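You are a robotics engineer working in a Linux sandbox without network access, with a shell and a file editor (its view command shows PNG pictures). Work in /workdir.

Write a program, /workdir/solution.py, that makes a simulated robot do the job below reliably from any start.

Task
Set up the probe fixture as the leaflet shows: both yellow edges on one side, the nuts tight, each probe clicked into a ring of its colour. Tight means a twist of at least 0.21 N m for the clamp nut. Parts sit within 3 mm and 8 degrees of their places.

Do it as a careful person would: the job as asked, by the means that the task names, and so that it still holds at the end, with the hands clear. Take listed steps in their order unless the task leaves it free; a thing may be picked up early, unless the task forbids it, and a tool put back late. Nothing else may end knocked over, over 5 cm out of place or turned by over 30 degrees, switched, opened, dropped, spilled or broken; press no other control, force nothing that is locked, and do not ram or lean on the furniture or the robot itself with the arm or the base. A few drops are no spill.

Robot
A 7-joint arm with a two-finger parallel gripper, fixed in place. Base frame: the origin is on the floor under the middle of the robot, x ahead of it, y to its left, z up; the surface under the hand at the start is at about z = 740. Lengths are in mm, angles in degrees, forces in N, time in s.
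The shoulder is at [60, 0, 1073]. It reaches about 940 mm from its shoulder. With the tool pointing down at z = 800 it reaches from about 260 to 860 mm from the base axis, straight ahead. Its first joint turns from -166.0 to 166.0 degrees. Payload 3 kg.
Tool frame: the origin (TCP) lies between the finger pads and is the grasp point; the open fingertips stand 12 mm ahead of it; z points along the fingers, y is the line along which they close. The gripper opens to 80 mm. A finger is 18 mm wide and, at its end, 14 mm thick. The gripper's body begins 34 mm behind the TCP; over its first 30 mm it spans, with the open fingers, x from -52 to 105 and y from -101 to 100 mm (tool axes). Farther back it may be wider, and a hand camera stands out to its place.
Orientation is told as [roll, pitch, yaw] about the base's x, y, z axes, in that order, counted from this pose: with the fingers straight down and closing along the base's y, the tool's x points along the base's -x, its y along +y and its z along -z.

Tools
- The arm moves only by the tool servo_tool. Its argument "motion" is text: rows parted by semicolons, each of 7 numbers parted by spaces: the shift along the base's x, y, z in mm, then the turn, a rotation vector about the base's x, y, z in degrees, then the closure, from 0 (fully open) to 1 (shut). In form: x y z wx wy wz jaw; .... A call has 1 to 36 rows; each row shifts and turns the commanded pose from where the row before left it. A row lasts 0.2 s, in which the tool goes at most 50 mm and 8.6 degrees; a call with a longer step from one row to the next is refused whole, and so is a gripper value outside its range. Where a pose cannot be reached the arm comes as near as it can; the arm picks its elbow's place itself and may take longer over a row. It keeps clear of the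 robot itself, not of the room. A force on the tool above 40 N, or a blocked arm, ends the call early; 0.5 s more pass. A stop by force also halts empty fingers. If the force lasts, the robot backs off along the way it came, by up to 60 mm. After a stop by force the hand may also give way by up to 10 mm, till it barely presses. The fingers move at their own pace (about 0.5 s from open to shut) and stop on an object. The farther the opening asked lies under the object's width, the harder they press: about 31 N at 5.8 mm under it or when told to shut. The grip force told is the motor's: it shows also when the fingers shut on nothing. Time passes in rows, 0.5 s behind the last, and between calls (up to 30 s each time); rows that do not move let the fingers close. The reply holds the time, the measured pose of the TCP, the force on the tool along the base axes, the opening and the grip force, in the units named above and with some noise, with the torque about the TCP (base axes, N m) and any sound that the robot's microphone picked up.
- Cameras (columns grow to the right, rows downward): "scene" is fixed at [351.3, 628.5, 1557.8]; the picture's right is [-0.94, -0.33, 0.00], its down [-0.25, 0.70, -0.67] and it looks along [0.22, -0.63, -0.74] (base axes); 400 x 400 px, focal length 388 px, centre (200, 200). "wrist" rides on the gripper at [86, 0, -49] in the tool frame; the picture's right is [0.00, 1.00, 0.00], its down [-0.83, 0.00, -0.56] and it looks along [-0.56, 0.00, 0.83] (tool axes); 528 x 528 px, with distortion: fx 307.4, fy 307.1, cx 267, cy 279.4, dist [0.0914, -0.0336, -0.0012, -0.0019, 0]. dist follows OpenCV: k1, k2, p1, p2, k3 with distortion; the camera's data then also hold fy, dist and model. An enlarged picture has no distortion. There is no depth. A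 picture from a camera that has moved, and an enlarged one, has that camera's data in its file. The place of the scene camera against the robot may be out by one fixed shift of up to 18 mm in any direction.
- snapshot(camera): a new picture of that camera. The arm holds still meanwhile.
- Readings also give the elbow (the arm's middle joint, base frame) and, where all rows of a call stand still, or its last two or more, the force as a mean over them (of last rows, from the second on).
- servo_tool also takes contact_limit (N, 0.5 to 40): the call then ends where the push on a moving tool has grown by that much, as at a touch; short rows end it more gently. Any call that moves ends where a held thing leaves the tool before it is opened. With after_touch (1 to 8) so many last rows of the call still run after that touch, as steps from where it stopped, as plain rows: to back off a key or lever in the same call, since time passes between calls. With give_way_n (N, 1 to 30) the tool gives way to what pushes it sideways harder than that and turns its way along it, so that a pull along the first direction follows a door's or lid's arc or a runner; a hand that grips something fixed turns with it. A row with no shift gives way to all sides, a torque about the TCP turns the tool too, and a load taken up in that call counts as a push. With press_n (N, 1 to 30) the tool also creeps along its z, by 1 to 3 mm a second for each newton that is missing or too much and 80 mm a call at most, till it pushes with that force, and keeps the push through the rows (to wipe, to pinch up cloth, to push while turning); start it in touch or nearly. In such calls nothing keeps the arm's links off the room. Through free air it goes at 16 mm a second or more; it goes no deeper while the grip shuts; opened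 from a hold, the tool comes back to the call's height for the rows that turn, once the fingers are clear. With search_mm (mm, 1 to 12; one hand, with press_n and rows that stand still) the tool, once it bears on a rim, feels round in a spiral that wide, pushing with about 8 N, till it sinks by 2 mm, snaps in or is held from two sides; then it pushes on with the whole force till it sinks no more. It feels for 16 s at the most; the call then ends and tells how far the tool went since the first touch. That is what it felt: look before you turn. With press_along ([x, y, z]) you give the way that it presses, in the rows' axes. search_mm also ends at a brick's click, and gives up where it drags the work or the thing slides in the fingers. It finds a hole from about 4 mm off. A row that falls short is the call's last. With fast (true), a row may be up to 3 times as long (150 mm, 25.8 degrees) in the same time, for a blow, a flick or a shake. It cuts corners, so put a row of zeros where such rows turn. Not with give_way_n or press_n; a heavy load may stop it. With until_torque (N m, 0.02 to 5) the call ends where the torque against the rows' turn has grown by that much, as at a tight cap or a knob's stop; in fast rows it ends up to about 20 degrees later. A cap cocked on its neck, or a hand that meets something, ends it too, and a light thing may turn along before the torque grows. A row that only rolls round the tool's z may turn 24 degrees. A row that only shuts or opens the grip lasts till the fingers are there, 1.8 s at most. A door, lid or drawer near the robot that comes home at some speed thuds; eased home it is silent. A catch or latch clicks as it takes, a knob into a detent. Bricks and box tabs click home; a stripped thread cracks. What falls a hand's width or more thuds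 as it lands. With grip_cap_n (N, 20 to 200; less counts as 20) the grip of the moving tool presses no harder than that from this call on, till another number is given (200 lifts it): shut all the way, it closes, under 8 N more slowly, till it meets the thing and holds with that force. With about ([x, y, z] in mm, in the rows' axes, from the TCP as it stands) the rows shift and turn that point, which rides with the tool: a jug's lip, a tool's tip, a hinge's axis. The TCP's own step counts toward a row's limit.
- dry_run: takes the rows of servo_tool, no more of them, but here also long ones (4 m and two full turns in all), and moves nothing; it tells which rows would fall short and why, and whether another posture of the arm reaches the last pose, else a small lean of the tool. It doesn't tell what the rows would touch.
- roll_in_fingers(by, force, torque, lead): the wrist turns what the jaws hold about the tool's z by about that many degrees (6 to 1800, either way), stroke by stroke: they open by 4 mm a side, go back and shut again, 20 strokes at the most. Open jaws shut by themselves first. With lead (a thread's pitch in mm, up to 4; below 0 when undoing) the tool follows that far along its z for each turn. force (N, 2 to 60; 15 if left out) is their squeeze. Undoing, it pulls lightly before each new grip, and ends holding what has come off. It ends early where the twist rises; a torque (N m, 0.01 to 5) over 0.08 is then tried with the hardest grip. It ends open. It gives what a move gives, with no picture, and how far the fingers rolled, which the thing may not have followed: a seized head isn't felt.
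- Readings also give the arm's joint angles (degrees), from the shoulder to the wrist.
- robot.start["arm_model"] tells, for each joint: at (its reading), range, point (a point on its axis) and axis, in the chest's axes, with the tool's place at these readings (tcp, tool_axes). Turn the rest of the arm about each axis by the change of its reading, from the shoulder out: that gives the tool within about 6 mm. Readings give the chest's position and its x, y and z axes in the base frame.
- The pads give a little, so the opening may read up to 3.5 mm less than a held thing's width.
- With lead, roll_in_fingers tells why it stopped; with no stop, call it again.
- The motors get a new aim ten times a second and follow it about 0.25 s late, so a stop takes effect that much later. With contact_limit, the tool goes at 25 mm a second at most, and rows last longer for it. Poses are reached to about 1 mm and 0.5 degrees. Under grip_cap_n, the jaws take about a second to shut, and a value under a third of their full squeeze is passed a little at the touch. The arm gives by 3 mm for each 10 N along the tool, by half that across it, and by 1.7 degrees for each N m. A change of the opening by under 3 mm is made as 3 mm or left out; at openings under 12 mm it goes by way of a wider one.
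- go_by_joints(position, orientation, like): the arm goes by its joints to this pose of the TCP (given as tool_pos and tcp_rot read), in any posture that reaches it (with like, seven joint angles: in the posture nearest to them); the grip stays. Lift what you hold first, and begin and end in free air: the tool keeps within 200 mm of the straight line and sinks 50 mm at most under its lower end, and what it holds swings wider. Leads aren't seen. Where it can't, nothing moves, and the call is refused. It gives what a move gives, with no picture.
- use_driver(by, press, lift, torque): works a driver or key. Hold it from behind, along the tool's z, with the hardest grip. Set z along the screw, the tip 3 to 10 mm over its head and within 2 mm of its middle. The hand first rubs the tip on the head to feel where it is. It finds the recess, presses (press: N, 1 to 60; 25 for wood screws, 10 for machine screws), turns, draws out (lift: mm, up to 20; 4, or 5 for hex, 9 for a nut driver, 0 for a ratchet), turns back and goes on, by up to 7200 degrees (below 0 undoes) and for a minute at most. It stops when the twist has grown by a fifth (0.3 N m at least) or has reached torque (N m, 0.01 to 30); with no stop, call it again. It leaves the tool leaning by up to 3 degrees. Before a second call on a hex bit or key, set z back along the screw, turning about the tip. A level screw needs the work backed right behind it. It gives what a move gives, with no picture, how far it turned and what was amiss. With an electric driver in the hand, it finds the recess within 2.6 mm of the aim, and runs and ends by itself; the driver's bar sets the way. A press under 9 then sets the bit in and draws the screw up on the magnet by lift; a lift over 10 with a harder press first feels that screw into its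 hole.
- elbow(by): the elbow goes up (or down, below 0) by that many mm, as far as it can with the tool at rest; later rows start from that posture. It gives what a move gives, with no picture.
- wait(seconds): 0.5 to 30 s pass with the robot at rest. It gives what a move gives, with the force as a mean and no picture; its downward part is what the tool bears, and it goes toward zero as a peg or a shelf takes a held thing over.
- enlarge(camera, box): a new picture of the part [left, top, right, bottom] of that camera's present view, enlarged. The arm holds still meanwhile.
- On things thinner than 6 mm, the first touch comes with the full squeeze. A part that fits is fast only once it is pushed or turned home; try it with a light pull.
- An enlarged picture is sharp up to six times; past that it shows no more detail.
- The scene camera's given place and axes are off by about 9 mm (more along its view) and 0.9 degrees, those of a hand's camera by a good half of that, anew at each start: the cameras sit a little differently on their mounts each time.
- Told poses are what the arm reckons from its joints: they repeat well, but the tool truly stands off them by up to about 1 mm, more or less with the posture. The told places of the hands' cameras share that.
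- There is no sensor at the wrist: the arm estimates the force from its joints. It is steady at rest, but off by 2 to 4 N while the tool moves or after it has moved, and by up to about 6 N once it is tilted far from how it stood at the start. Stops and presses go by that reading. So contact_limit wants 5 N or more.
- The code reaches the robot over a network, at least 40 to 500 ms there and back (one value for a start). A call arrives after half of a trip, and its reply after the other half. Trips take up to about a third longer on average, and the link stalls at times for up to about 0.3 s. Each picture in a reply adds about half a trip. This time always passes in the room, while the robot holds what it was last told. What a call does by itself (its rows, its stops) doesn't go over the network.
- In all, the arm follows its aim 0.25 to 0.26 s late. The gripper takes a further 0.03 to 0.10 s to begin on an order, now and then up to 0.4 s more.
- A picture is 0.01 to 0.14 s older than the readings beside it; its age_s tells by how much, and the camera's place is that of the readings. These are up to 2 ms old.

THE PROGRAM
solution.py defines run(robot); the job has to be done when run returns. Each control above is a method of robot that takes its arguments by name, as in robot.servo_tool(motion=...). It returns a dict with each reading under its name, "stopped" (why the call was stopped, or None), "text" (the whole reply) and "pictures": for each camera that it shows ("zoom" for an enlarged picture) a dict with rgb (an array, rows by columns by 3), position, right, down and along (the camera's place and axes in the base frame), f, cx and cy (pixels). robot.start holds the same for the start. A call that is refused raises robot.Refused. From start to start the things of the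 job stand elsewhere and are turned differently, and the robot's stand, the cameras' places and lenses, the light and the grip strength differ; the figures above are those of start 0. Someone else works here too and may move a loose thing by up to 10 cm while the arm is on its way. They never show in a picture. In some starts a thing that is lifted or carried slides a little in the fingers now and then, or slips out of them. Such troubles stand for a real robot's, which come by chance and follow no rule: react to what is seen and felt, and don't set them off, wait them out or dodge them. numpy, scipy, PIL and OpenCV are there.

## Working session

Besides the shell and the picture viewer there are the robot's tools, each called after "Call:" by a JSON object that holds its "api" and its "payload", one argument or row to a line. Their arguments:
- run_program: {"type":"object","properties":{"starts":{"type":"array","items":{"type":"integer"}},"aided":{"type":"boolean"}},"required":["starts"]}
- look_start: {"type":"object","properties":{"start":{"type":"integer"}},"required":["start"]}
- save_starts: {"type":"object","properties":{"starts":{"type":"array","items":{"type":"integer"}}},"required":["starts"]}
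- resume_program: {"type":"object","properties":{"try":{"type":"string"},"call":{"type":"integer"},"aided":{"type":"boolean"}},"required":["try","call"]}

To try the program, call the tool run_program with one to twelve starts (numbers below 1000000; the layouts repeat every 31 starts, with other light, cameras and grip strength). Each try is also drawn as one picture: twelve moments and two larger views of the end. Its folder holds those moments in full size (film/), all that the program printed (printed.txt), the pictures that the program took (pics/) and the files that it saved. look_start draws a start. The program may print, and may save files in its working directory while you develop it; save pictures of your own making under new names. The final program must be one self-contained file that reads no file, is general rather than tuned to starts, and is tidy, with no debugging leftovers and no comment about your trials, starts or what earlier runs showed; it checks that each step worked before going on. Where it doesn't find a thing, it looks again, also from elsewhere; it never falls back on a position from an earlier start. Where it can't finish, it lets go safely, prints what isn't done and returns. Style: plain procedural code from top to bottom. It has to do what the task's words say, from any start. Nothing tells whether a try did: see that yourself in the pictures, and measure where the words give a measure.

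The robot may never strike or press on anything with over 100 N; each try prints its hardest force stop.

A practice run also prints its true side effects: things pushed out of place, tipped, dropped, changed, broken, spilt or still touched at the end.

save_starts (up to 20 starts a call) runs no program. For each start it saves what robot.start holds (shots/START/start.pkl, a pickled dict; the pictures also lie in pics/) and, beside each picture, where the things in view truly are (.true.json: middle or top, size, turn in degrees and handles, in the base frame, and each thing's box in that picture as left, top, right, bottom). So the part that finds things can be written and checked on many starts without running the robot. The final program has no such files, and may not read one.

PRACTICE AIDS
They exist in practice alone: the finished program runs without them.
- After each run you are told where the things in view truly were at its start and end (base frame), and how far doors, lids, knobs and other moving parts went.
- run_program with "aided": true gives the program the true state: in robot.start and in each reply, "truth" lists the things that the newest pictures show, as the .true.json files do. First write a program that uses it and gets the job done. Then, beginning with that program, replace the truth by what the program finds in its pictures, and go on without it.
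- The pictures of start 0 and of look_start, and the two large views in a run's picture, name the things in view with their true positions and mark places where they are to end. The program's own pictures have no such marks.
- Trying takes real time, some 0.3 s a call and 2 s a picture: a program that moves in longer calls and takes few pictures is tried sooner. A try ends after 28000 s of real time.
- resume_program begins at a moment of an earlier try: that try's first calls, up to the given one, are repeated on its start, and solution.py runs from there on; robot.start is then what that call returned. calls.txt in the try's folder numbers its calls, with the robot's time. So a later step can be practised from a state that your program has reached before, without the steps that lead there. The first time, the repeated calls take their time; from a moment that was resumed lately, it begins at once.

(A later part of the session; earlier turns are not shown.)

```bash
cd /workdir; cat src/30_arm.py src/40_camera.py src/50_detect.py
```

```text
# ---------------------------------------------------------------- the arm

UPPER_ARM, FOREARM, FOREARM_BEND, WRIST_OFFSET, HAND_LENGTH = 326.6, 392.8, 12.1, 88.0, 207.0
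FULL_OPENING = 80.0
HAND_BODY = [block(None, (-24, 24), (-102, 102), (-55, -34)),
             block(None, (-33, 33), (-102, 102), (-160, -55)),
             block(None, (-53, -30), (-18, 18), (-87, -45)),
             block(None, (30, 78), (-8, 8), (-103, -70)),
             block(None, (76, 104), (-15, 15), (-89, -52)),
             block(None, (104, 116), (-15, 15), (-82, -60)),
             rod(None, 50, (-255, -105))]

S = SimpleNamespace()


class Trouble(Exception):
    """A step did not go as it should."""


def keep(reply):
    if "tool_pos" in reply:
        S.reading = reply
    return reply


def told_hand():
    axes = Rotation.from_euler("xyz", S.reading["tcp_rot"], degrees=True).as_matrix() @ DOWN
    return frame(S.reading["tool_pos"], axes)


def hand():
    """The tool's pose in the frame in which the hand camera measures."""
    return nudged(told_hand(), S.reading_offset)


def outward(place):
    return bearing(place - S.shoulder)


def distance_out(place):
    return np.hypot(*(place - S.shoulder)[:2])


def attitude(yaw, lean=(0, 0, 0)):
    return turn(lean) @ turn(Z * yaw) @ DOWN


def yaw_and_lean(T, twist):
    """Splits a pose's axes; the yaw is counted so that the last joint stands near twist."""
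    lean = unit(np.cross(-Z, T[:3, 2])) * angle(-Z, T[:3, 2])
    yaw = bearing((turn(-lean) @ T[:3, :3] @ DOWN)[:, 0])
    return yaw + 360 * round((outward(T[:3, 3]) + twist - yaw) / 360), lean


def posture(T):
    """The easiest way for the arm to hold a pose: strain (inf if none), twist, wrist centre."""
    x, y, z = T[:3, :3].T
    twist = np.tile(np.arange(-106.0, 197.0, 3.0), 2)
    branch = np.repeat([-1, 1], len(twist) // 2)
    crank = np.outer(np.cos(np.radians(twist)), x) + np.outer(np.sin(np.radians(twist)), y)
    wrist = T[:3, 3] - HAND_LENGTH * z + WRIST_OFFSET * crank
    span = np.linalg.norm(wrist - S.shoulder, axis=1)
    line = unit(wrist - S.shoulder)
    below = unit(line * line[:, 2:] - Z)
    aside = np.cross(line, below)
    hinge = np.cross(z, crank)
    bend = np.arccos(np.clip((span ** 2 + FOREARM ** 2 - UPPER_ARM ** 2) / (2 * span * FOREARM), -1, 1))
    bend += np.radians(FOREARM_BEND)
    a, b, c = (np.sum(v * hinge, 1) for v in (below, aside, line))
    ratio = -c / np.tan(bend) / (np.hypot(a, b) + 1e-9)
    swing = np.arctan2(b, a) + branch * np.arccos(np.clip(ratio, -1, 1))
    swing = (swing + np.pi) % (2 * np.pi) - np.pi
    across = below * np.cos(swing)[:, None] + aside * np.sin(swing)[:, None]
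    forearm = line * np.cos(bend)[:, None] + across * np.sin(bend)[:, None]
    flex = np.degrees(np.arctan2(-np.sum(forearm * crank, 1), forearm @ z))
    roll = np.degrees(np.arccos(np.clip(np.sum(np.cross(line, across) * hinge, 1), -1, 1)))
    strain = (np.abs(swing) + np.maximum(span - 690, 0) / 20 + np.maximum(5 - flex, 0) / 25
              + np.maximum(roll - 90, 0) / 60 + np.maximum(np.abs(twist - 45) - 130, 0) / 40)
    able = ((np.abs(ratio) <= 1) & (span < 714) & (span > 240) & (flex > -22) & (flex < 160)
            & (roll < 140) & (np.abs(swing) < 1.1))
    strain = np.where(able, strain, np.inf)
    best = strain.argmin()
    return strain[best], twist[best], wrist[best]


def way(poses, step=40.0, swing=8.0):
    """Poses, a row apart, that lead from the hand's pose through the given ones, with a rest at each."""
    at = hand()
    yaw, lean = yaw_and_lean(at, -S.reading["joint angles"][6])
    path = [at]
    for goal in poses:
        if np.allclose(goal, at):
            continue
        path += path[-1:] if len(path) > 1 else []
        strain, twist, _ = posture(goal)
        if not np.isfinite(strain) or np.linalg.norm(turn_between(at, goal)) < 20:
            twist = yaw - outward(at[:3, 3])
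        goal_yaw, goal_lean = yaw_and_lean(goal, twist)
        shift = goal[:3, 3] - at[:3, 3]
        turning = abs(goal_yaw - yaw) + np.linalg.norm(goal_lean - lean)
        count = int(max(np.linalg.norm(shift) / step, turning / swing)) + 1
        least = min(distance_out(at[:3, 3]), distance_out(goal[:3, 3]), 400)
        for k in np.arange(1, count + 1) / count:
            place = at[:3, 3] + k * shift
            place += unit((place - S.shoulder) * [1, 1, 0]) * max(least - distance_out(place), 0)
            path.append(frame(place, attitude(yaw + k * (goal_yaw - yaw), lean + k * (goal_lean - lean))))
        at, yaw, lean = goal, goal_yaw, goal_lean
    return path if len(path) > 1 else path * 2


def rows(path):
    closure = 1 - S.opening / FULL_OPENING
    steps = [[*(b[:3, 3] - a[:3, 3]), *turn_between(a, b), closure] for a, b in zip(path, path[1:])]
    return ";".join(" ".join(f"{value:.4f}" for value in step) for step in steps)


def follow(path, **options):
    for first in range(0, len(path) - 1, 36):
        reply = keep(S.robot.servo_tool(motion=rows(path[first:first + 37]), **options))
        if reply["stopped"]:
            break
    return reply


def move(*poses, step=40.0, swing=8.0, **options):
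    return follow(way(poses, step, swing), **options)


def stay(count=1, **options):
    return follow([np.eye(4)] * (count + 1), **options)


def set_fingers(opening):
    S.opening = float(np.clip(opening, 0, FULL_OPENING))
    stay()
    return S.reading["gripper_width"]


def finger_solids(opening, play=0.0):
    return [block(None, (-half, half), (s * opening / 2, s * (opening / 2 + play + thick)), zs)
            for s in SIDES for half, thick, zs in ((9, 15, (-7, 12)), (10, 21, (-15, -7)), (11, 28, (-34, -15)))]

# ---------------------------------------------------------------- the hand camera

MOUNT = frame((86.0, 0.0, -48.6), np.column_stack([Y, turn(Y * -34.22) @ -X, turn(Y * -34.22) @ Z]))


def make_view(picture):
    axes = Rotation.from_matrix(np.column_stack([picture[k] for k in ("right", "down", "along")]))
    image = cv2.GaussianBlur(picture["rgb"].astype(np.float32), (0, 0), 0.9)
    return SimpleNamespace(image=image, told=frame(picture["position"], axes.as_matrix()),
                           f=picture["f"], centre=np.array([picture["cx"], picture["cy"]]) - 0.5,
                           opening=S.reading["gripper_width"], told_hand=told_hand())


def camera(view):
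    return view.told @ S.mount_error


def hand_in(view):
    return view.told @ inverse(MOUNT)


def project(view, points):
    q = carry(inverse(camera(view)), points)
    return q[..., :2] / np.maximum(q[..., 2:], 1.0) * view.f + view.centre


def in_picture(view, pixels, border=2.0):
    return ((pixels > border) & (pixels < len(view.image) - 1 - border)).all(-1)


def sample(image, pixels):
    return cv2.remap(image, np.asarray(pixels, np.float32), None, cv2.INTER_LINEAR,
                     borderMode=cv2.BORDER_REPLICATE)


def take(points=None):
    """An enlarged picture that holds the given points, or the whole field of the camera."""
    lens, size = S.lens, len(S.lens["rgb"])
    corner, side = np.zeros(2), size
    if points is not None:
        q = carry(inverse(hand() @ MOUNT @ S.mount_error), points)
        pixels = np.clip(q[:, :2] / np.maximum(q[:, 2:], 1.0) * lens["f"] + [lens["cx"], lens["cy"]], 0, size)
        side = np.clip(np.ptp(pixels, axis=0).max(), size / 6, size)
        corner = np.clip((pixels.min(0) + pixels.max(0) - side) / 2, 0, size - side)
    left, top, side = int(corner[0]), int(corner[1]), int(side)
    view = make_view(S.robot.enlarge(camera="wrist", box=[left, top, left + side, top + side])["pictures"]["zoom"])
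    seen, told = hand_in(view), told_hand()
    S.reading_offset = np.concatenate([seen[:3, 3] - told[:3, 3], turn_between(told, seen)])
    return view


def around(place, radius):
    return place + radius * np.vstack([np.eye(3), -np.eye(3), unit([[s, t, 0] for s in SIDES for t in SIDES])])


def viewpoint(place, distance, heading, slant, off_fingers):
    """The hand's pose for looking at a place along a heading, slant degrees off the plumb line."""
    axes = turn(Z * heading) @ turn(Y * (off_fingers - slant)) @ DOWN
    ray = turn(Y * -off_fingers) @ Z
    return frame(place - axes @ (MOUNT[:3, 3] + distance * ray), axes)


# ---------------------------------------------------------------- fitting models to pictures

def covered(models, eye, points):
    """Which points are hidden from an eye by some models, each with its pose."""
    lost = np.zeros(len(points), bool)
    for solids, pose in models:
        back = inverse(pose)
        lost |= hidden(solids, carry(back, eye), carry(back, points), -0.3 if solids[0].colour else 0.7)
    return lost


def unobstructed(view, points, others):
    """Which points the camera sees past the fingers and the other things."""
    return ~covered([(finger_solids(view.opening), hand_in(view))] + others, camera(view)[:3, 3], points)


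def contrast(change, colour):
    """A change of colour, in which a change of hue counts for more than mere shading."""
    colour = colour + 8
    shading = colour * (np.sum(change * colour, -1) / np.sum(colour * colour, -1))[..., None]
    return shading + 3 * (change - shading)


def edge_maps(image):
    """Twelve maps of how strongly edges of each direction show in a picture."""
    down, right = (contrast(cv2.Sobel(image, cv2.CV_32F, k, 1 - k) / 4, image) for k in (0, 1))
    cos2, sin2 = np.sum(down ** 2 - right ** 2, -1), np.sum(2 * down * right, -1)
    power = np.hypot(cos2, sin2) + 1e-6
    strength = power / (power + 16.0 ** 2)
    agree = [np.maximum((cos2 * np.cos(a) + sin2 * np.sin(a)) / power, 0) for a in np.arange(12) * np.pi / 6]
    return [(strength * a ** 2).astype(np.float32) for a in agree]


def edge_bin(along):
    """Which of the twelve maps holds edges that run this way (rows, columns)."""
    return np.round(np.arctan2(along[:, 0], -along[:, 1]) * 12 / np.pi).astype(int) % 12


def best_shift(view, pixels, along, roam):
    """The shift of an outline, up to roam pixels, that lays it best on the picture's edges."""
    shrink = min(1.0, 8 / roam)
    small = cv2.resize(view.image, None, fx=shrink, fy=shrink, interpolation=cv2.INTER_AREA)
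    cells = np.round((pixels[:, ::-1] + 0.5) * shrink - 0.5).astype(int).clip(0, len(small) - 1)
    maps = np.pad(np.array(edge_maps(small)), ((0, 0), (8, 8), (8, 8)))
    score = sum(maps[k, i:i + 17, j:j + 17] for k, (i, j) in zip(edge_bin(along[:, ::-1]), cells))
    away = np.hypot(*np.mgrid[-8:9, -8:9]) / (roam * shrink)
    score = cv2.GaussianBlur(score, (0, 0), 0.7) * (1 - 0.15 * away ** 2) * (away < 1.2)
    return (np.array(np.unravel_index(score.argmax(), score.shape))[::-1] - 8) / shrink


def match_edges(view, solids, pose, reach, others, roam):
    """Seeks the picture's edge within reach (mm) of each edge point of a model.

    The whole outline is first shifted by up to roam (mm). Gives the points, the normals of the planes
    through the lens and the edges found, and how clear each edge is, from 0 to 1.
    """
    eye = camera(view)[:3, 3]
    size = max(2 * s.half.max() for s in solids)
    points, ways = visible_edges(solids, carry(inverse(pose), eye), np.clip(size / 35, 1.0, 4.0))
    world = carry(pose, points)
    scale = view.f / np.linalg.norm(carry(pose, solids[0].middle) - eye)
    span = np.clip(reach * scale, 2.0, 45.0)
    pixels = project(view, world)
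    seen = in_picture(view, pixels, 4) & (solids is MODELS["pads"] or unobstructed(view, world, others))
    if seen.sum() < 8:
        return np.zeros((0, 3)), np.zeros((0, 3)), np.zeros(0)
    points, pixels = points[seen], pixels[seen]
    along = unit(project(view, carry(pose, points + 0.1 * ways[seen])) - pixels)
    if roam:
        pixels = pixels + best_shift(view, pixels, along, roam * scale)
    across = along[:, ::-1] * [1, -1]
    offsets = np.arange(-span - 2, span + 2.1, 0.5)
    line = pixels[:, None] + across[:, None] * offsets[:, None]
    profile = np.mean([sample(view.image, line + k * along[:, None]) for k in (-2, 0, 2)], 0)
    slope = np.linalg.norm(contrast(profile[:, 4:] - profile[:, :-4], profile[:, 2:-2]), axis=2)
    offsets = offsets[2:-2]
    peak = (slope[:, 1:-1] >= slope[:, 2:]) & (slope[:, 1:-1] > slope[:, :-2])
    merit = peak * np.minimum(slope[:, 1:-1], 120) ** 0.75 * np.exp(-(offsets[1:-1] / span) ** 2)
    best, row = merit.argmax(1) + 1, np.arange(len(points))
    before, top, after = (slope[row, best + k] for k in (-1, 0, 1))
    offset = offsets[best] + 0.25 * np.clip((before - after) / np.minimum(before - 2 * top + after, -1e-6), -1, 1)
    found = (pixels + across * offset[:, None] - view.centre) / view.f
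    normals = unit(np.column_stack([across, -np.sum(across * found, 1)]))
    return points, normals, np.clip((top - 5) / 14, 0, 1) * (merit.max(1) > 0)


def fit(kind, pose, views, slack, reaches, others=(), roam=0.0, mount_slack=(0,) * 6):
    """Moves a model till its edges lie on those in the pictures.

    slack tells how far the pose may be out: three shifts and three turns, in the world's axes
    or as a 6 x n matrix of ways to move. Gives the pose and the share of the edges that were met.
    """
    solids = MODELS[kind]
    middle = frame(solids[0].middle)
    pose = pose @ middle
    ways = np.diag(slack) if np.ndim(slack) == 1 else np.asarray(slack)
    count = ways.shape[1]
    mount_ways = np.diag(mount_slack)
    moved = np.zeros(count + 6)
    for reach in reaches:
        matches = [match_edges(view, solids, pose @ inverse(middle), reach, list(others), roam) for view in views]
        clear = np.concatenate([m[2] for m in matches])
        if len(clear) < 8:
            return pose @ inverse(middle), 0.0
        for bound in np.array([1, 0.3, 0, 0, 0]) * roam + 0.15 + reach / 4:
            misses, slopes = [], []
            for view, (points, normals, _) in zip(views, matches):
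                world, lens = carry(pose, points - middle[:3, 3]), camera(view)
                normals = normals @ lens[:3, :3].T
                misses.append(np.sum((world - lens[:3, 3]) * normals, 1))
                of_thing = np.hstack([normals, np.radians(np.cross(world - pose[:3, 3], normals))])
                of_lens = -np.hstack([normals @ lens[:3, :3],
                                      np.radians(np.cross(world - lens[:3, 3], normals)) @ lens[:3, :3]])
                slopes.append(np.hstack([of_thing @ ways, of_lens @ mount_ways]))
            miss, slope = np.concatenate(misses), np.vstack(slopes)
            weight = clear / (1 + (miss / bound) ** 2)
            step = -np.linalg.solve(slope.T @ (slope * weight[:, None]) + np.eye(count + 6),
                                    slope.T @ (miss * weight) + moved)
            moved += step
            pose = nudged(pose, ways @ step[:count])
            S.mount_error = S.mount_error @ nudged(np.eye(4), mount_ways @ step[count:])
        roam = 0.0
    grain = max(np.linalg.norm(pose[:3, 3] - view.told[:3, 3]) / view.f for view in views)
    met = np.minimum(2 * clear, 1) * np.exp(-(miss / (0.5 + 0.6 * grain)) ** 4)
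    return pose @ inverse(middle), float(met.mean())

# ---------------------------------------------------------------- spotting things in a picture
# Colours are told against the table's own: (warmth, greenness, log brightness) and their spreads.

COLOURS = {
    "yellow": ((1.3, 0.3, -0.25), (0.5, 0.25, 0.6)),
    "steel": ((-0.1, 0.0, -0.3), (0.15, 0.1, 0.7)),
    "board": ((-0.84, -0.1, -0.75), (0.25, 0.07, 0.6)),
    "white": ((0.0, -0.005, 0.17), (0.14, 0.08, 0.4)),
    "tan": ((0.32, 0.06, -0.1), (0.14, 0.07, 0.5)),
    "brass": ((0.65, 0.11, -0.35), (0.33, 0.09, 0.7)),
    "hole": ((0.0, 0.0, -1.8), (1.2, 0.35, 1.2)),
    "grey": ((-0.1, -0.02, -0.33), (0.22, 0.08, 0.5)),
    "black": ((-0.06, -0.03, -1.35), (0.25, 0.12, 0.55)),
    "brown": ((0.62, -0.12, -0.88), (0.28, 0.11, 0.6)),
    "blue": ((-1.08, -0.21, -0.6), (0.26, 0.08, 0.55)),
    "red": ((1.22, -0.58, -0.7), (0.45, 0.25, 0.6)),
}
PROBE_COLOURS = ("grey", "black", "brown", "blue", "red")


def tones(rgb):
    rgb = (rgb + 4) / (S.table_colour + 4)
    red, green, blue = np.moveaxis(rgb, -1, 0)
    light = rgb.mean(-1)
    return np.stack([(red - blue) / light, (green - (red + blue) / 2) / light, np.log(light)], -1).astype(np.float32)


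def likeness(tone, colour):
    middle, width = np.float32(COLOURS[colour])
    return 1 / (1 + np.sum(((tone - middle) / width) ** 2, -1) ** 2)


def plain_colour(image):
    """The colour of the greyish, bright part of a picture."""
    pixels = image.reshape(-1, 3)[::7].astype(float)
    grey = pixels[np.ptp(pixels, axis=1) < 0.25 * pixels.max(1)]
    return np.median(grey[grey.sum(1) >= np.median(grey.sum(1))], axis=0)


def on_level(eye, points, height):
    """Where the rays from an eye through points meet a level plane."""
    return eye + (points - eye) * (height - eye[2]) / (points[..., 2:] - eye[2])


def chart(view, middle, half, grain):
    """A picture laid out on the level plane through middle, with maps of its edges by direction."""
    ticks = np.arange(-half, half + grain / 4, grain / 2)
    grid = middle + np.stack(np.broadcast_arrays(ticks[:, None], ticks[None], 0.0), -1)
    pixels = project(view, grid)
    image = cv2.GaussianBlur(sample(view.image, pixels), (0, 0), 0.6)
    inside = in_picture(view, pixels[::2, ::2])
    cues = {k: cv2.dilate(edges[::2, ::2] * inside, np.ones((3, 3), np.uint8))
            for k, edges in enumerate(edge_maps(image))}
    tone = tones(image[::2, ::2])
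    for colour in COLOURS:
        cues[colour] = (likeness(tone, colour) * inside).astype(np.float32)
    return SimpleNamespace(cues=cues, corner=grid[0, 0], grain=grain, middle=middle, eye=camera(view)[:3, 3])


def surface(solids, eye, points):
    """What the rays from an eye through points meet first: the places and their colours."""
    depth = np.array([entry(solid, eye, points) for solid in solids])
    hit = np.isfinite(depth.min(0))
    colours = np.array([solid.colour for solid in solids])[depth.argmin(0)]
    return eye + (points - eye)[hit] * depth.min(0)[hit, None], colours[hit]


def thinned(items, count):
    return items[np.linspace(0, len(items) - 1, min(count, len(items))).astype(int)]


def signature(kind, up, level, band):
    """The edges and colours that a thing shows from above, within a band about a level."""
    solids = MODELS[kind]
    eye = solids[0].middle + up * 1e5
    points, ways = visible_edges(solids, eye, 1.0)
    near = thinned(np.flatnonzero(np.abs(points @ up - level) <= band), 60)
    sides = axis_frame(np.zeros(3), up)[:3, :2]
    flat = points @ sides
    probes = np.random.default_rng(0).uniform(flat.min(0), flat.max(0), (4000, 2)) @ sides.T
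    places, colours = surface(solids, eye, probes)
    inner = np.min(np.linalg.norm((places @ sides)[:, None] - flat, axis=2), 1) > 1.0
    inner &= np.abs(places @ up - level) <= band
    patches = {c: places[inner & (colours == c)][:14] for c in COLOURS if np.any(inner & (colours == c))}
    return points[near], ways[near], patches


def sweep(sheet, sign, poses, centre):
    """For each place on a chart, how well a signature matches in the best of the given poses."""
    points, ways, patches = sign
    size = len(sheet.cues[0])
    pad = int(1.6 * np.linalg.norm(points - centre, axis=1).max() / sheet.grain) + 2
    cues = {key: np.pad(sheet.cues[key], pad) for key in [*range(12), *patches]}
    best, which = np.zeros((size, size), np.float32), np.zeros((size, size), int)

    def total(keys, cells):
        summed = np.zeros((size, size), np.float32)
        for key, (i, j) in zip(keys, np.clip(np.round(cells).astype(int) + pad, 0, 2 * pad)):
            summed += cues[key][i:i + size, j:j + size]
        return summed / len(cells)

    for index, pose in enumerate(poses):
        placed = shifted(pose, on_level(sheet.eye, sheet.middle, carry(pose, centre)[2]) - carry(pose, centre))

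        def cells(p):
            return (on_level(sheet.eye, carry(placed, p), sheet.middle[2]) - sheet.middle)[:, :2] / sheet.grain

        along = cells(points + ways) - cells(points)
        score = total(edge_bin(along), cells(points))
        for colour, places in patches.items():
            score *= (0.1 + 0.9 * total([colour] * len(places), cells(places))) ** (1 / len(patches))
        which[score > best] = index
        best = np.maximum(best, score)
    return best, which


def spot(sheet, kind, up, level, band, poses, count, least):
    """The most likely poses of a thing on a chart: the given poses, moved to where they match."""
    key = (kind, tuple(np.round(up, 2)))
    if key not in S.signatures:
        S.signatures[key] = signature(kind, up, level, band)
    centre = S.signatures[key][0].mean(0)
    best, which = sweep(sheet, S.signatures[key], poses, centre)
    peaks = np.argwhere((best >= cv2.dilate(best, np.ones((7, 7), np.uint8))) & (best > least))
    found = []
    for i, j in sorted(peaks, key=lambda cell: -best[tuple(cell)])[:count]:
        pose = poses[which[i, j]]
        here = carry(pose, centre)
        there = on_level(sheet.eye, sheet.corner + sheet.grain * np.array([i, j, 0]), here[2])
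        found.append((float(best[i, j]), shifted(pose, there - here)))
    return found


def colour_match(kind, pose, views, others=()):
    """How well a thing's faces show their colours, and the colour of a probe's body."""
    solids = MODELS[kind]
    spots = np.random.default_rng(0).uniform(-0.6, 0.6, (40, 3))
    spots = np.vstack([solid.middle + spots * solid.half for solid in solids])
    tone, colours = np.zeros((0, 3)), np.zeros(0, str)
    for view in views:
        places, names = surface(solids, carry(inverse(pose), camera(view)[:3, 3]), spots)
        pixels = project(view, carry(pose, places))
        seen = in_picture(view, pixels) & unobstructed(view, carry(pose, places), list(others))
        tone = np.vstack([tone, tones(sample(view.image, pixels[None])[0])[seen]])
        colours = np.append(colours, names[seen])
    shares = [likeness(tone[colours == c], c).mean() for c in COLOURS if np.sum(colours == c) > 4]
    body = None
    if np.sum(colours == "body") > 4:
        share, body = max((likeness(tone[colours == "body"], c).mean(), c) for c in PROBE_COLOURS)
        shares.append(share)
    return (float(np.exp(np.mean(np.log(np.add(shares, 0.02))))) if shares else 0.0), body


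def turned_about(pose, step, span=360):
    return [frame(axes=turn(Z * yaw)) @ pose for yaw in np.arange(0, span, step)]


def likely_headings():
    """Headings to look along for the fixture, first those where the scene camera sees the blue boards."""
    picture = S.robot.start["pictures"]["scene"]
    S.table_colour = plain_colour(picture["rgb"])
    rows_at, columns_at = np.nonzero(likeness(tones(picture["rgb"].astype(float)), "board") > 0.5)
    rays = (np.outer(columns_at - picture["cx"], picture["right"])
            + np.outer(rows_at - picture["cy"], picture["down"]) + picture["f"] * picture["along"])
    places = on_level(picture["position"], picture["position"] + rays, S.table)
    area = np.linalg.norm(places - picture["position"], axis=1) ** 3
    area *= np.abs(np.linalg.norm((places - S.shoulder)[:, :2], axis=1) - 680) < 260
    first = float(np.clip(bearing(area @ (places - S.shoulder)), -90, 90))
    return [h for h in first + np.array([0, 35, -35, 70, -70, 105, -105]) if abs(h) < 125]
```

```bash
cd /workdir; cat src/55_room.py src/60_look.py
```

```text
# ---------------------------------------------------------------- keeping clear of things

def add_thing(kind, pose, colour=None, loose=True, merit=1.0):
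    S.things.append(SimpleNamespace(kind=kind, pose=pose, colour=colour, loose=loose, merit=merit))
    return S.things[-1]


def forget(thing):
    S.things = [other for other in S.things if other is not thing]


def middle_of(thing):
    return carry(thing.pose, MIDDLES[thing.kind])


def models_but(*things):
    return [(MODELS[t.kind], t.pose) for t in S.things if all(t is not thing for thing in things)]


def bodies(solids):
    return [solid for solid in solids if solid.half.min() > 0.3]


@lru_cache(None)
def skin(kind):
    """Points on the edges of a thing's blocks and all over the sides of its rods."""
    points = []
    for solid in bodies(MODELS[kind]):
        if solid.round:
            radius, _, half = solid.half
            ring = spread(np.pi, min(3.0 / radius, 1.0))
            points.append([solid.middle + (radius * np.cos(a), radius * np.sin(a), z)
                           for a in ring for z in np.linspace(-half, half, int(half / 2) + 2)])
        else:
            points += [solid_edges(solid, None, max(3.0, solid.half.max() / 20))[0], corners([solid])]
    return np.vstack(points)


def corners(solids):
    return np.vstack([solid.middle + solid.half * list(product(SIDES, repeat=3)) for solid in solids])


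def floor_under(points):
    """The height of the table, or of a board or the base where one lies under a point."""
    height = np.full(len(points), S.table)
    for thing in S.things:
        if thing.kind in ("base", "nest board", "probe board"):
            slab = MODELS[thing.kind][0]
            over = (np.abs(carry(inverse(thing.pose), points)[:, :2]) < slab.half[:2] + 1.5).all(1)
            height[over] = thing.pose[2, 3] + slab.middle[2] + slab.half[2]
    return height


def surroundings(*left_out):
    """What the hand must keep clear of: points on all things, and the broad faces apart."""
    things = [t for t in S.things if all(t is not thing for thing in left_out)]
    slabs = [(solid, inverse(t.pose)) for t in things if t.kind in ("leaflet", "unit", "plate")
             for solid in bodies(MODELS[t.kind])]
    return np.vstack([np.zeros((1, 3))] + [carry(t.pose, skin(t.kind)) for t in things]), slabs


def gap(solids, pose, scene, enough):
    """The least distance between some solids and the surroundings, counted up to enough."""
    points, slabs = scene
    ends = corners(solids)
    local = carry(inverse(pose), points)
    local = local[((local > ends.min(0) - enough) & (local < ends.max(0) + enough)).all(1)]
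    gaps = [distance_to(solid, local).min() for solid in solids if len(local)]
    gaps += [distance_to(slab, carry(back @ pose, ends)).min() for slab, back in slabs]
    return min(gaps + [enough])


def headroom(points):
    return np.min(points[:, 2] - floor_under(points))


def lowest(pose):
    """The height of the lowest point of the hand and of what it holds."""
    points = corners(HAND_BODY + finger_solids(FULL_OPENING))
    if S.held:
        points = np.vstack([points, carry(S.grip, skin(S.held.kind))])
    return carry(pose, points)[:, 2].min()


def room(pose, scene, enough):
    """How far the hand and what it holds are from the surroundings."""
    free = gap(HAND_BODY + finger_solids(S.reading["gripper_width"]), pose, scene, enough)
    return min(free, gap(bodies(MODELS[S.held.kind]), pose @ S.grip, scene, enough)) if S.held else free


def raised(pose, height):
    return shifted(pose, Z * max(height - pose[2, 3], 0))


def is_at(goal, shift=3.0, swing=2.5):
    return (np.linalg.norm(hand()[:3, 3] - goal[:3, 3]) < shift
            and np.linalg.norm(turn_between(hand(), goal)) < swing)


def travel(goal):
    """Goes straight up, across at the lowest safe height, and straight down to a pose."""
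    scene, start = surroundings(S.held), hand()
    for height in S.table + np.arange(80, 420, 20):
        above, beyond = raised(start, height), raised(goal, height)
        across = [pose for pose in way([above, beyond]) if np.abs(pose - start)[:2].max() > 0.01]
        if all(lowest(pose) > S.table + 85 and room(pose, scene, 20) >= 20 for pose in across):
            break
    else:
        raise Trouble("there is no free way for the hand")
    if "short" in S.robot.dry_run(motion=rows(thinned(np.array(way([above, beyond, goal])), 37)))["text"]:
        swing_round(goal)
        move(goal)
    else:
        move(above, beyond, goal)
    if not is_at(goal):
        raise Trouble("the arm did not get to its pose")


def swing_round(goal):
    """Changes the arm's posture, high above the table, for one that reaches a pose."""
    def aloft(pose):
        inward = unit((S.shoulder - pose[:3, 3]) * [1, 1, 0]) * max(distance_out(pose[:3, 3]) - 520, 0)
        return raised(shifted(pose, inward), S.table + 330)

    move(raised(hand(), S.table + 200), aloft(hand()))
    told = nudged(aloft(goal), -S.reading_offset)
    try:
        keep(S.robot.go_by_joints(
            position=told[:3, 3].tolist(),
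            orientation=Rotation.from_matrix(told[:3, :3] @ DOWN).as_euler("xyz", degrees=True).tolist()))
    except S.robot.Refused:
        raise Trouble("no posture of the arm reaches the pose") from None
    move(raised(goal, S.table + 200))


# ---------------------------------------------------------------- finding the things

# kind, which of its directions is up, level and depth of the edges seen from above, step and span of yaw, grain
RESTS = [("jaw", Z, 20, 1, 8, 360, 2.0), ("unit", Z, 57, 2, 6, 180, 2.0), ("plate", Z, 10, 1, 3, 360, 3.0),
         ("tube", Z, 70, 1, 360, 360, 1.3), ("tube", X, 0, 9, 8, 180, 2.0),
         ("nut", Z, 17, 1, 360, 360, 1.3), ("nut", X, 0, 14, 15, 360, 1.3),
         ("nut", unit((0.8, 0, 0.6)), 10, 14, 20, 360, 1.3), ("probe", X, 0, 6, 10, 360, 1.3)]
NEEDED = {("jaw", None): 2, ("unit", None): 1, ("tube", None): 2, ("plate", None): 1, ("nut", None): 2,
          **Counter(("probe", colour) for colour, _, _ in RINGS)}
TILES = [(315, 40), (-315, 40), (120, -130), (-120, -130), (430, -140), (-430, -140), (0, 90),
         (480, 190), (-480, 190), (200, 170), (-200, 170), (0, -260)]


def resting(kind, up, height):
    """The pose of a thing that lies at a height with one of its directions up."""
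    return frame(Z * (height - np.min(skin(kind) @ up)), axis_frame(np.zeros(3), up)[:3, :3].T)


def look(place, radius, distance, slant, heading=None, unlike=(), subject=None):
    """Takes a picture of a place, as nearly from the wanted direction as the arm can."""
    scene, blockers, choices = surroundings(S.held), models_but(subject, S.held), []
    wide = radius > 0.4 * distance
    for aside, steep, off_fingers in product(range(-90, 210, 30), range(8, 57, 8), (22,) if wide else (12, 24)):
        pose = viewpoint(place, distance, outward(place) + aside, steep, off_fingers)
        eye = carry(pose, MOUNT[:3, 3])
        cost = abs(steep - slant) / 12 + np.linalg.norm(turn_between(hand(), pose)) / 150
        if heading is not None:
            cost += angle(turn(Z * heading) @ X, (place - eye) * [1, 1, 0]) / 25
        cost += sum(max(42 - angle(eye - place, view.told[:3, 3] - place), 0) / 5 for view in unlike)
        choices.append((cost + posture(pose)[0], pose, eye))
    best = (np.inf, None)
    for cost, pose, eye in sorted(choices, key=lambda choice: choice[0]):
        if cost >= best[0]:
            break
        if lowest(pose) > S.table + 85 and room(pose, scene, 25) >= 25:
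            if subject:
                cost += 3 * covered(blockers, eye, carry(subject.pose, thinned(skin(subject.kind), 40))).mean()
            best = min(best, (cost, pose), key=lambda choice: choice[0])
    if best[1] is None:
        raise Trouble("the camera cannot get a view of the place")
    travel(best[1])
    return take(around(place, radius) * [1, 1, 0] + Z * place[2] if wide else around(place, radius))


def find_base():
    for heading in likely_headings():
        place = S.shoulder * [1, 1, 0] + turn(Z * heading) @ X * 590 + Z * (S.table + DECK)
        travel(viewpoint(place, 480, heading, 22, 20))
        view = take()
        S.table_colour = plain_colour(view.image)
        poses = turned_about(frame(Z * S.table), 4)
        for _, pose in spot(chart(view, place, 360, 3.0), "base", Z, DECK, 1, poses, 3, 0.15):
            pose, score = fit("base", pose, [view], [8, 8, 0.1, 0, 0, 3], [5, 3, 2, 2])
            if score > 0.5 and colour_match("base", pose, [view])[0] > 0.25:
                return add_thing("base", pose, loose=False), view
    raise Trouble("the base is not to be seen")


def calibrate(base, overview):
    """Learns how the camera sits on the hand, from the base seen from all sides and from the finger pads."""
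    place, heading = carry(base.pose, (0, 0, 35)), outward(base.pose[:3, 3])
    outline = carry(base.pose, [*product((-120, 120), (-70, 70), (0, DECK)), (-100, 0, 120), (100, 0, 120)])
    views = []
    for aside, slant, distance in ((0, 12, 310), (-80, 32, 300), (0, 50, 270), (80, 32, 300)):
        travel(viewpoint(place, distance, heading + aside, slant, np.clip(slant, 16, 30) - 2))
        views.append(take(outline))
    pose, slack = base.pose, [8, 8, 5, 0, 0, 2]
    for roam, reaches in ((18, [3, 2]), (5, [2, 1.5, 1, 1])):
        pose, _ = fit("base", pose, views, slack, reaches, roam=roam, mount_slack=[4, 4, 4, 0.5, 0.5, 0.5])
    for reach in (2.5, 1, 1):
        _, pads = fit("pads", hand_in(overview), [overview], [0] * 6, [reach, 0.7 * reach, 0.7],
                      mount_slack=[4, 4, 4, 0, 0, 0])
        pose, score = fit("base", pose, views, slack, [2, 1.2, 1], mount_slack=[0, 0, 0, 0.5, 0.5, 0.5])
    base.pose, S.table = pose, pose[2, 3]
    if min(pads, score) < 0.6:
        raise Trouble("the camera could not be calibrated")
    return views


def find_leaflet(views):
    found = [judged("leaflet", S.base.pose @ frame((x, 213, 5), turn(X * 60)), views,
                    [10, 10, 2, 2, 2, 3], [10, 7, 5, 3, 2]) for x in range(-130, 131, 13)]
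    add_thing("leaflet", max(found, key=lambda item: item[0])[1], loose=False)


def find_board(view, place):
    poses = turned_about(frame(Z * S.table, turn(Z * -30) @ S.base.pose[:3, :3]), 3, 61)
    found = [(*fit(kind, pose, [view], [6, 6, 0, 0, 0, 2], [4, 3, 2, 1.5], roam=8), kind)
             for _, pose in spot(chart(view, place, 230, 4.0), "board", Z, BOARD_TOP, 1, poses, 2, 0.15)
             for kind in ("nest board", "probe board")]
    pose, score, kind = max(found, key=lambda item: item[1], default=(None, 0, None))
    if score > 0.4 and all(thing.kind != kind for thing in S.things):
        add_thing(kind, pose, loose=False)


def judged(kind, pose, views, slack, reaches, others=(), roam=0.0):
    """Fits a thing, and gives its merit by edges and colours, its pose and its colour."""
    pose, score = fit(kind, pose, views, slack, reaches, others, roam)
    match, colour = colour_match(kind, pose, views, others)
    return score * np.sqrt(match), pose, colour


def survey(place, radius=225):
    """Takes stock anew of the loose things round a place."""
    place = place * [1, 1, 0] + Z * (S.table + 10)
    view = look(place, radius, 1.4 * radius + 120, 16)
    S.table_colour = plain_colour(view.image)
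    if sum("board" in thing.kind for thing in S.things) < 2:
        find_board(view, place)

    def in_view(point):
        return (np.abs(point - place)[:2].max() < radius and in_picture(view, project(view, point), 25)
                and unobstructed(view, point[None], [])[0])

    sheets = {grain: chart(view, place, radius + 25, grain) for *_, grain in RESTS}
    guesses = [("probe", board.pose @ frame((x, y, 28 - PIN_LENGTH))) for x, y in SOCKETS
               for board in S.things if board.kind == "probe board"]
    for kind, up, level, band, step, span, grain in RESTS:
        poses = turned_about(resting(kind, up, S.table + 6), step, span)
        for _, pose in spot(sheets[grain], kind, up, level, band, poses, 20 if kind == "probe" else 5, 0.25):
            guesses += [(kind, pose)] + [(kind, pose @ flat_frame(0, 0, 0, 180))] * (kind == "jaw")
    fixed = [(MODELS[thing.kind], thing.pose) for thing in S.things if not thing.loose]
    found = [(*judged(kind, pose, [view], [3, 3, 3, 6, 6, 6], [2.5, 2, 1.5, 1.2], fixed), kind)
             for kind, pose in guesses if in_view(carry(pose, MIDDLES[kind]))]
    eye = camera(view)[:3, 3]
    for thing in [t for t in S.things if t.loose and t is not S.held and in_view(middle_of(t))]:
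        others = models_but(thing)
        merit = judged(thing.kind, thing.pose, [view], [1, 1, 1, 2, 2, 2], [2, 1.2], others)[0]
        if merit > 0.4 or covered(others, eye, middle_of(thing)[None])[0]:
            found.append((thing.merit, thing.pose, thing.colour, thing.kind))
        forget(thing)
    for merit, pose, colour, kind in sorted(found, key=lambda guess: -guess[0]):
        if merit > 0.42 and not explained(kind, pose, merit, eye):
            add_thing(kind, pose, colour, merit=merit)


def explained(kind, pose, merit, eye):
    """Whether what was taken for a thing is rather a part of one that is known."""
    middle = carry(pose, MIDDLES[kind])
    beneath = on_level(eye, middle, max(middle[2] - 12, floor_under(middle[None])[0] + 2))
    points = carry(pose, skin(kind))
    for thing in S.things:
        back = inverse(thing.pose)
        if thing.loose and thing.kind == kind and np.linalg.norm(middle_of(thing) - middle) < 11:
            return True
        if thing.kind in MIDDLES and any(np.mean(distance_to(solid, carry(back, points)) < -2) > 0.1
                                         for solid in bodies(MODELS[thing.kind])):
            return True
        for label in [solid for solid in MODELS[thing.kind] if solid.colour == "label"]:
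            under = carry(back, on_level(eye, middle, carry(thing.pose, label.middle)[2]))
            if kind == "tube" and merit < 0.72 and distance_to(label, under) < 9:
                return True
    return merit < 0.7 and covered(models_but(S.held), eye, beneath[None])[0]


def stock(kind, colour, least=0.0):
    things = [t for t in S.things if t.loose and (t.kind, t.colour) == (kind, colour) and t.merit > least]
    return sorted(things, key=lambda thing: -thing.merit)


def take_stock():
    for x, y in TILES[:7]:
        survey(carry(S.base.pose, (x, y, 0)))
        if all(len(stock(*key, 0.6)) >= count for key, count in NEEDED.items()):
            break


def other_lies(thing):
    """Poses that a thing might have in place of the one it was first taken to have."""
    middle = middle_of(thing)
    if thing.kind == "nut":
        turns = [turn(Z * yaw) @ turn(Y * tilt) for tilt in (0, 28, 55, 90, 125, 180)
                 for yaw in range(0, 360 if tilt % 180 else 1, 30)]
    else:
        turns = [turn(20 * axis) @ thing.pose[:3, :3] for axis in (X, -X, Y, -Y, Z / 2, -Z / 2, 9 * Z)]
    return [frame(middle - axes @ MIDDLES[thing.kind], axes) for axes in turns]


def label_side(pose, views):
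    """The unit's pose, turned half round if its label proves to be on the other side."""
    votes = 0.0
    for view, side in product(views, SIDES):
        places = carry(pose, [(x, side * 27, z) for x in range(-30, 31, 5) for z in (40, 44, 48)])
        facing = side * pose[:3, 1] @ unit(camera(view)[:3, 3] - places[0])
        tone = tones(sample(view.image, project(view, places)[None])[0])
        votes += max(facing - 0.1, 0) * side * (np.mean(tone[:, 0] > 0.4) - 0.25)
    return pose @ flat_frame(0, 0, 0, 180 * (votes > 0))


def examine(thing):
    """Measures a loose thing and its neighbours closely from two sides; tells if it is there."""
    place = middle_of(thing)
    size = np.linalg.norm(skin(thing.kind) - MIDDLES[thing.kind], axis=1).max()
    radius, heading = size + 35, None
    if thing.kind == "unit":
        across = thing.pose[:3, 1]
        heading = bearing(across * np.sign(across @ (place - S.shoulder)))
    views = [look(place, radius, 130 + 1.7 * radius, 32, heading, subject=thing)]
    views.append(look(place, radius, 130 + 1.7 * radius, 16, unlike=views, subject=thing))
    for each in [thing] + [t for t in S.things if t.loose and t is not thing]:
        if each is thing or all(in_picture(view, project(view, middle_of(each)), 70) for view in views):
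            others, slack = models_but(each), [4, 4, 4, 8, 8, 8]
            best = judged(each.kind, each.pose, views, slack, [2.5, 2, 1.5, 1, 0.7], others, roam=8)
            if best[0] < 0.75 and each is thing:
                tries = [judged(each.kind, pose, views, slack, [2.5, 2, 1.5], others, roam=8)
                         for pose in other_lies(each)]
                tries = [judged(each.kind, pose, views, slack, [2, 1.5, 1, 0.7], others)
                         for _, pose, _ in sorted(tries, key=lambda item: -item[0])[:4]]
                best = max(tries + [best], key=lambda item: item[0])
            if best[0] > 0.5:
                each.merit, each.pose, each.colour = best
            elif each is thing:
                forget(thing)
                return False
    if thing.kind == "unit":
        thing.pose = label_side(thing.pose, views)
    return True


def locate(kind, colour):
    """Finds a loose thing of a kind: where it was last seen, round that place, or anywhere."""
    places = [carry(S.base.pose, (x, y, 0)) for x, y in TILES * 2]
    for _ in range(60):
        known = stock(kind, colour)
        if known:
            thing, place = known[0], middle_of(known[0])
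            trusted = thing.merit > 0.55
            if examine(thing) and thing.colour == colour:
                return thing
            if trusted:
                survey(place, 160)
        elif places:
            survey(places.pop(0), 225 if len(places) >= len(TILES) else 170)
        else:
            break
    raise Trouble(f"no {colour + ' ' if colour else ''}{kind} is to be seen")
```

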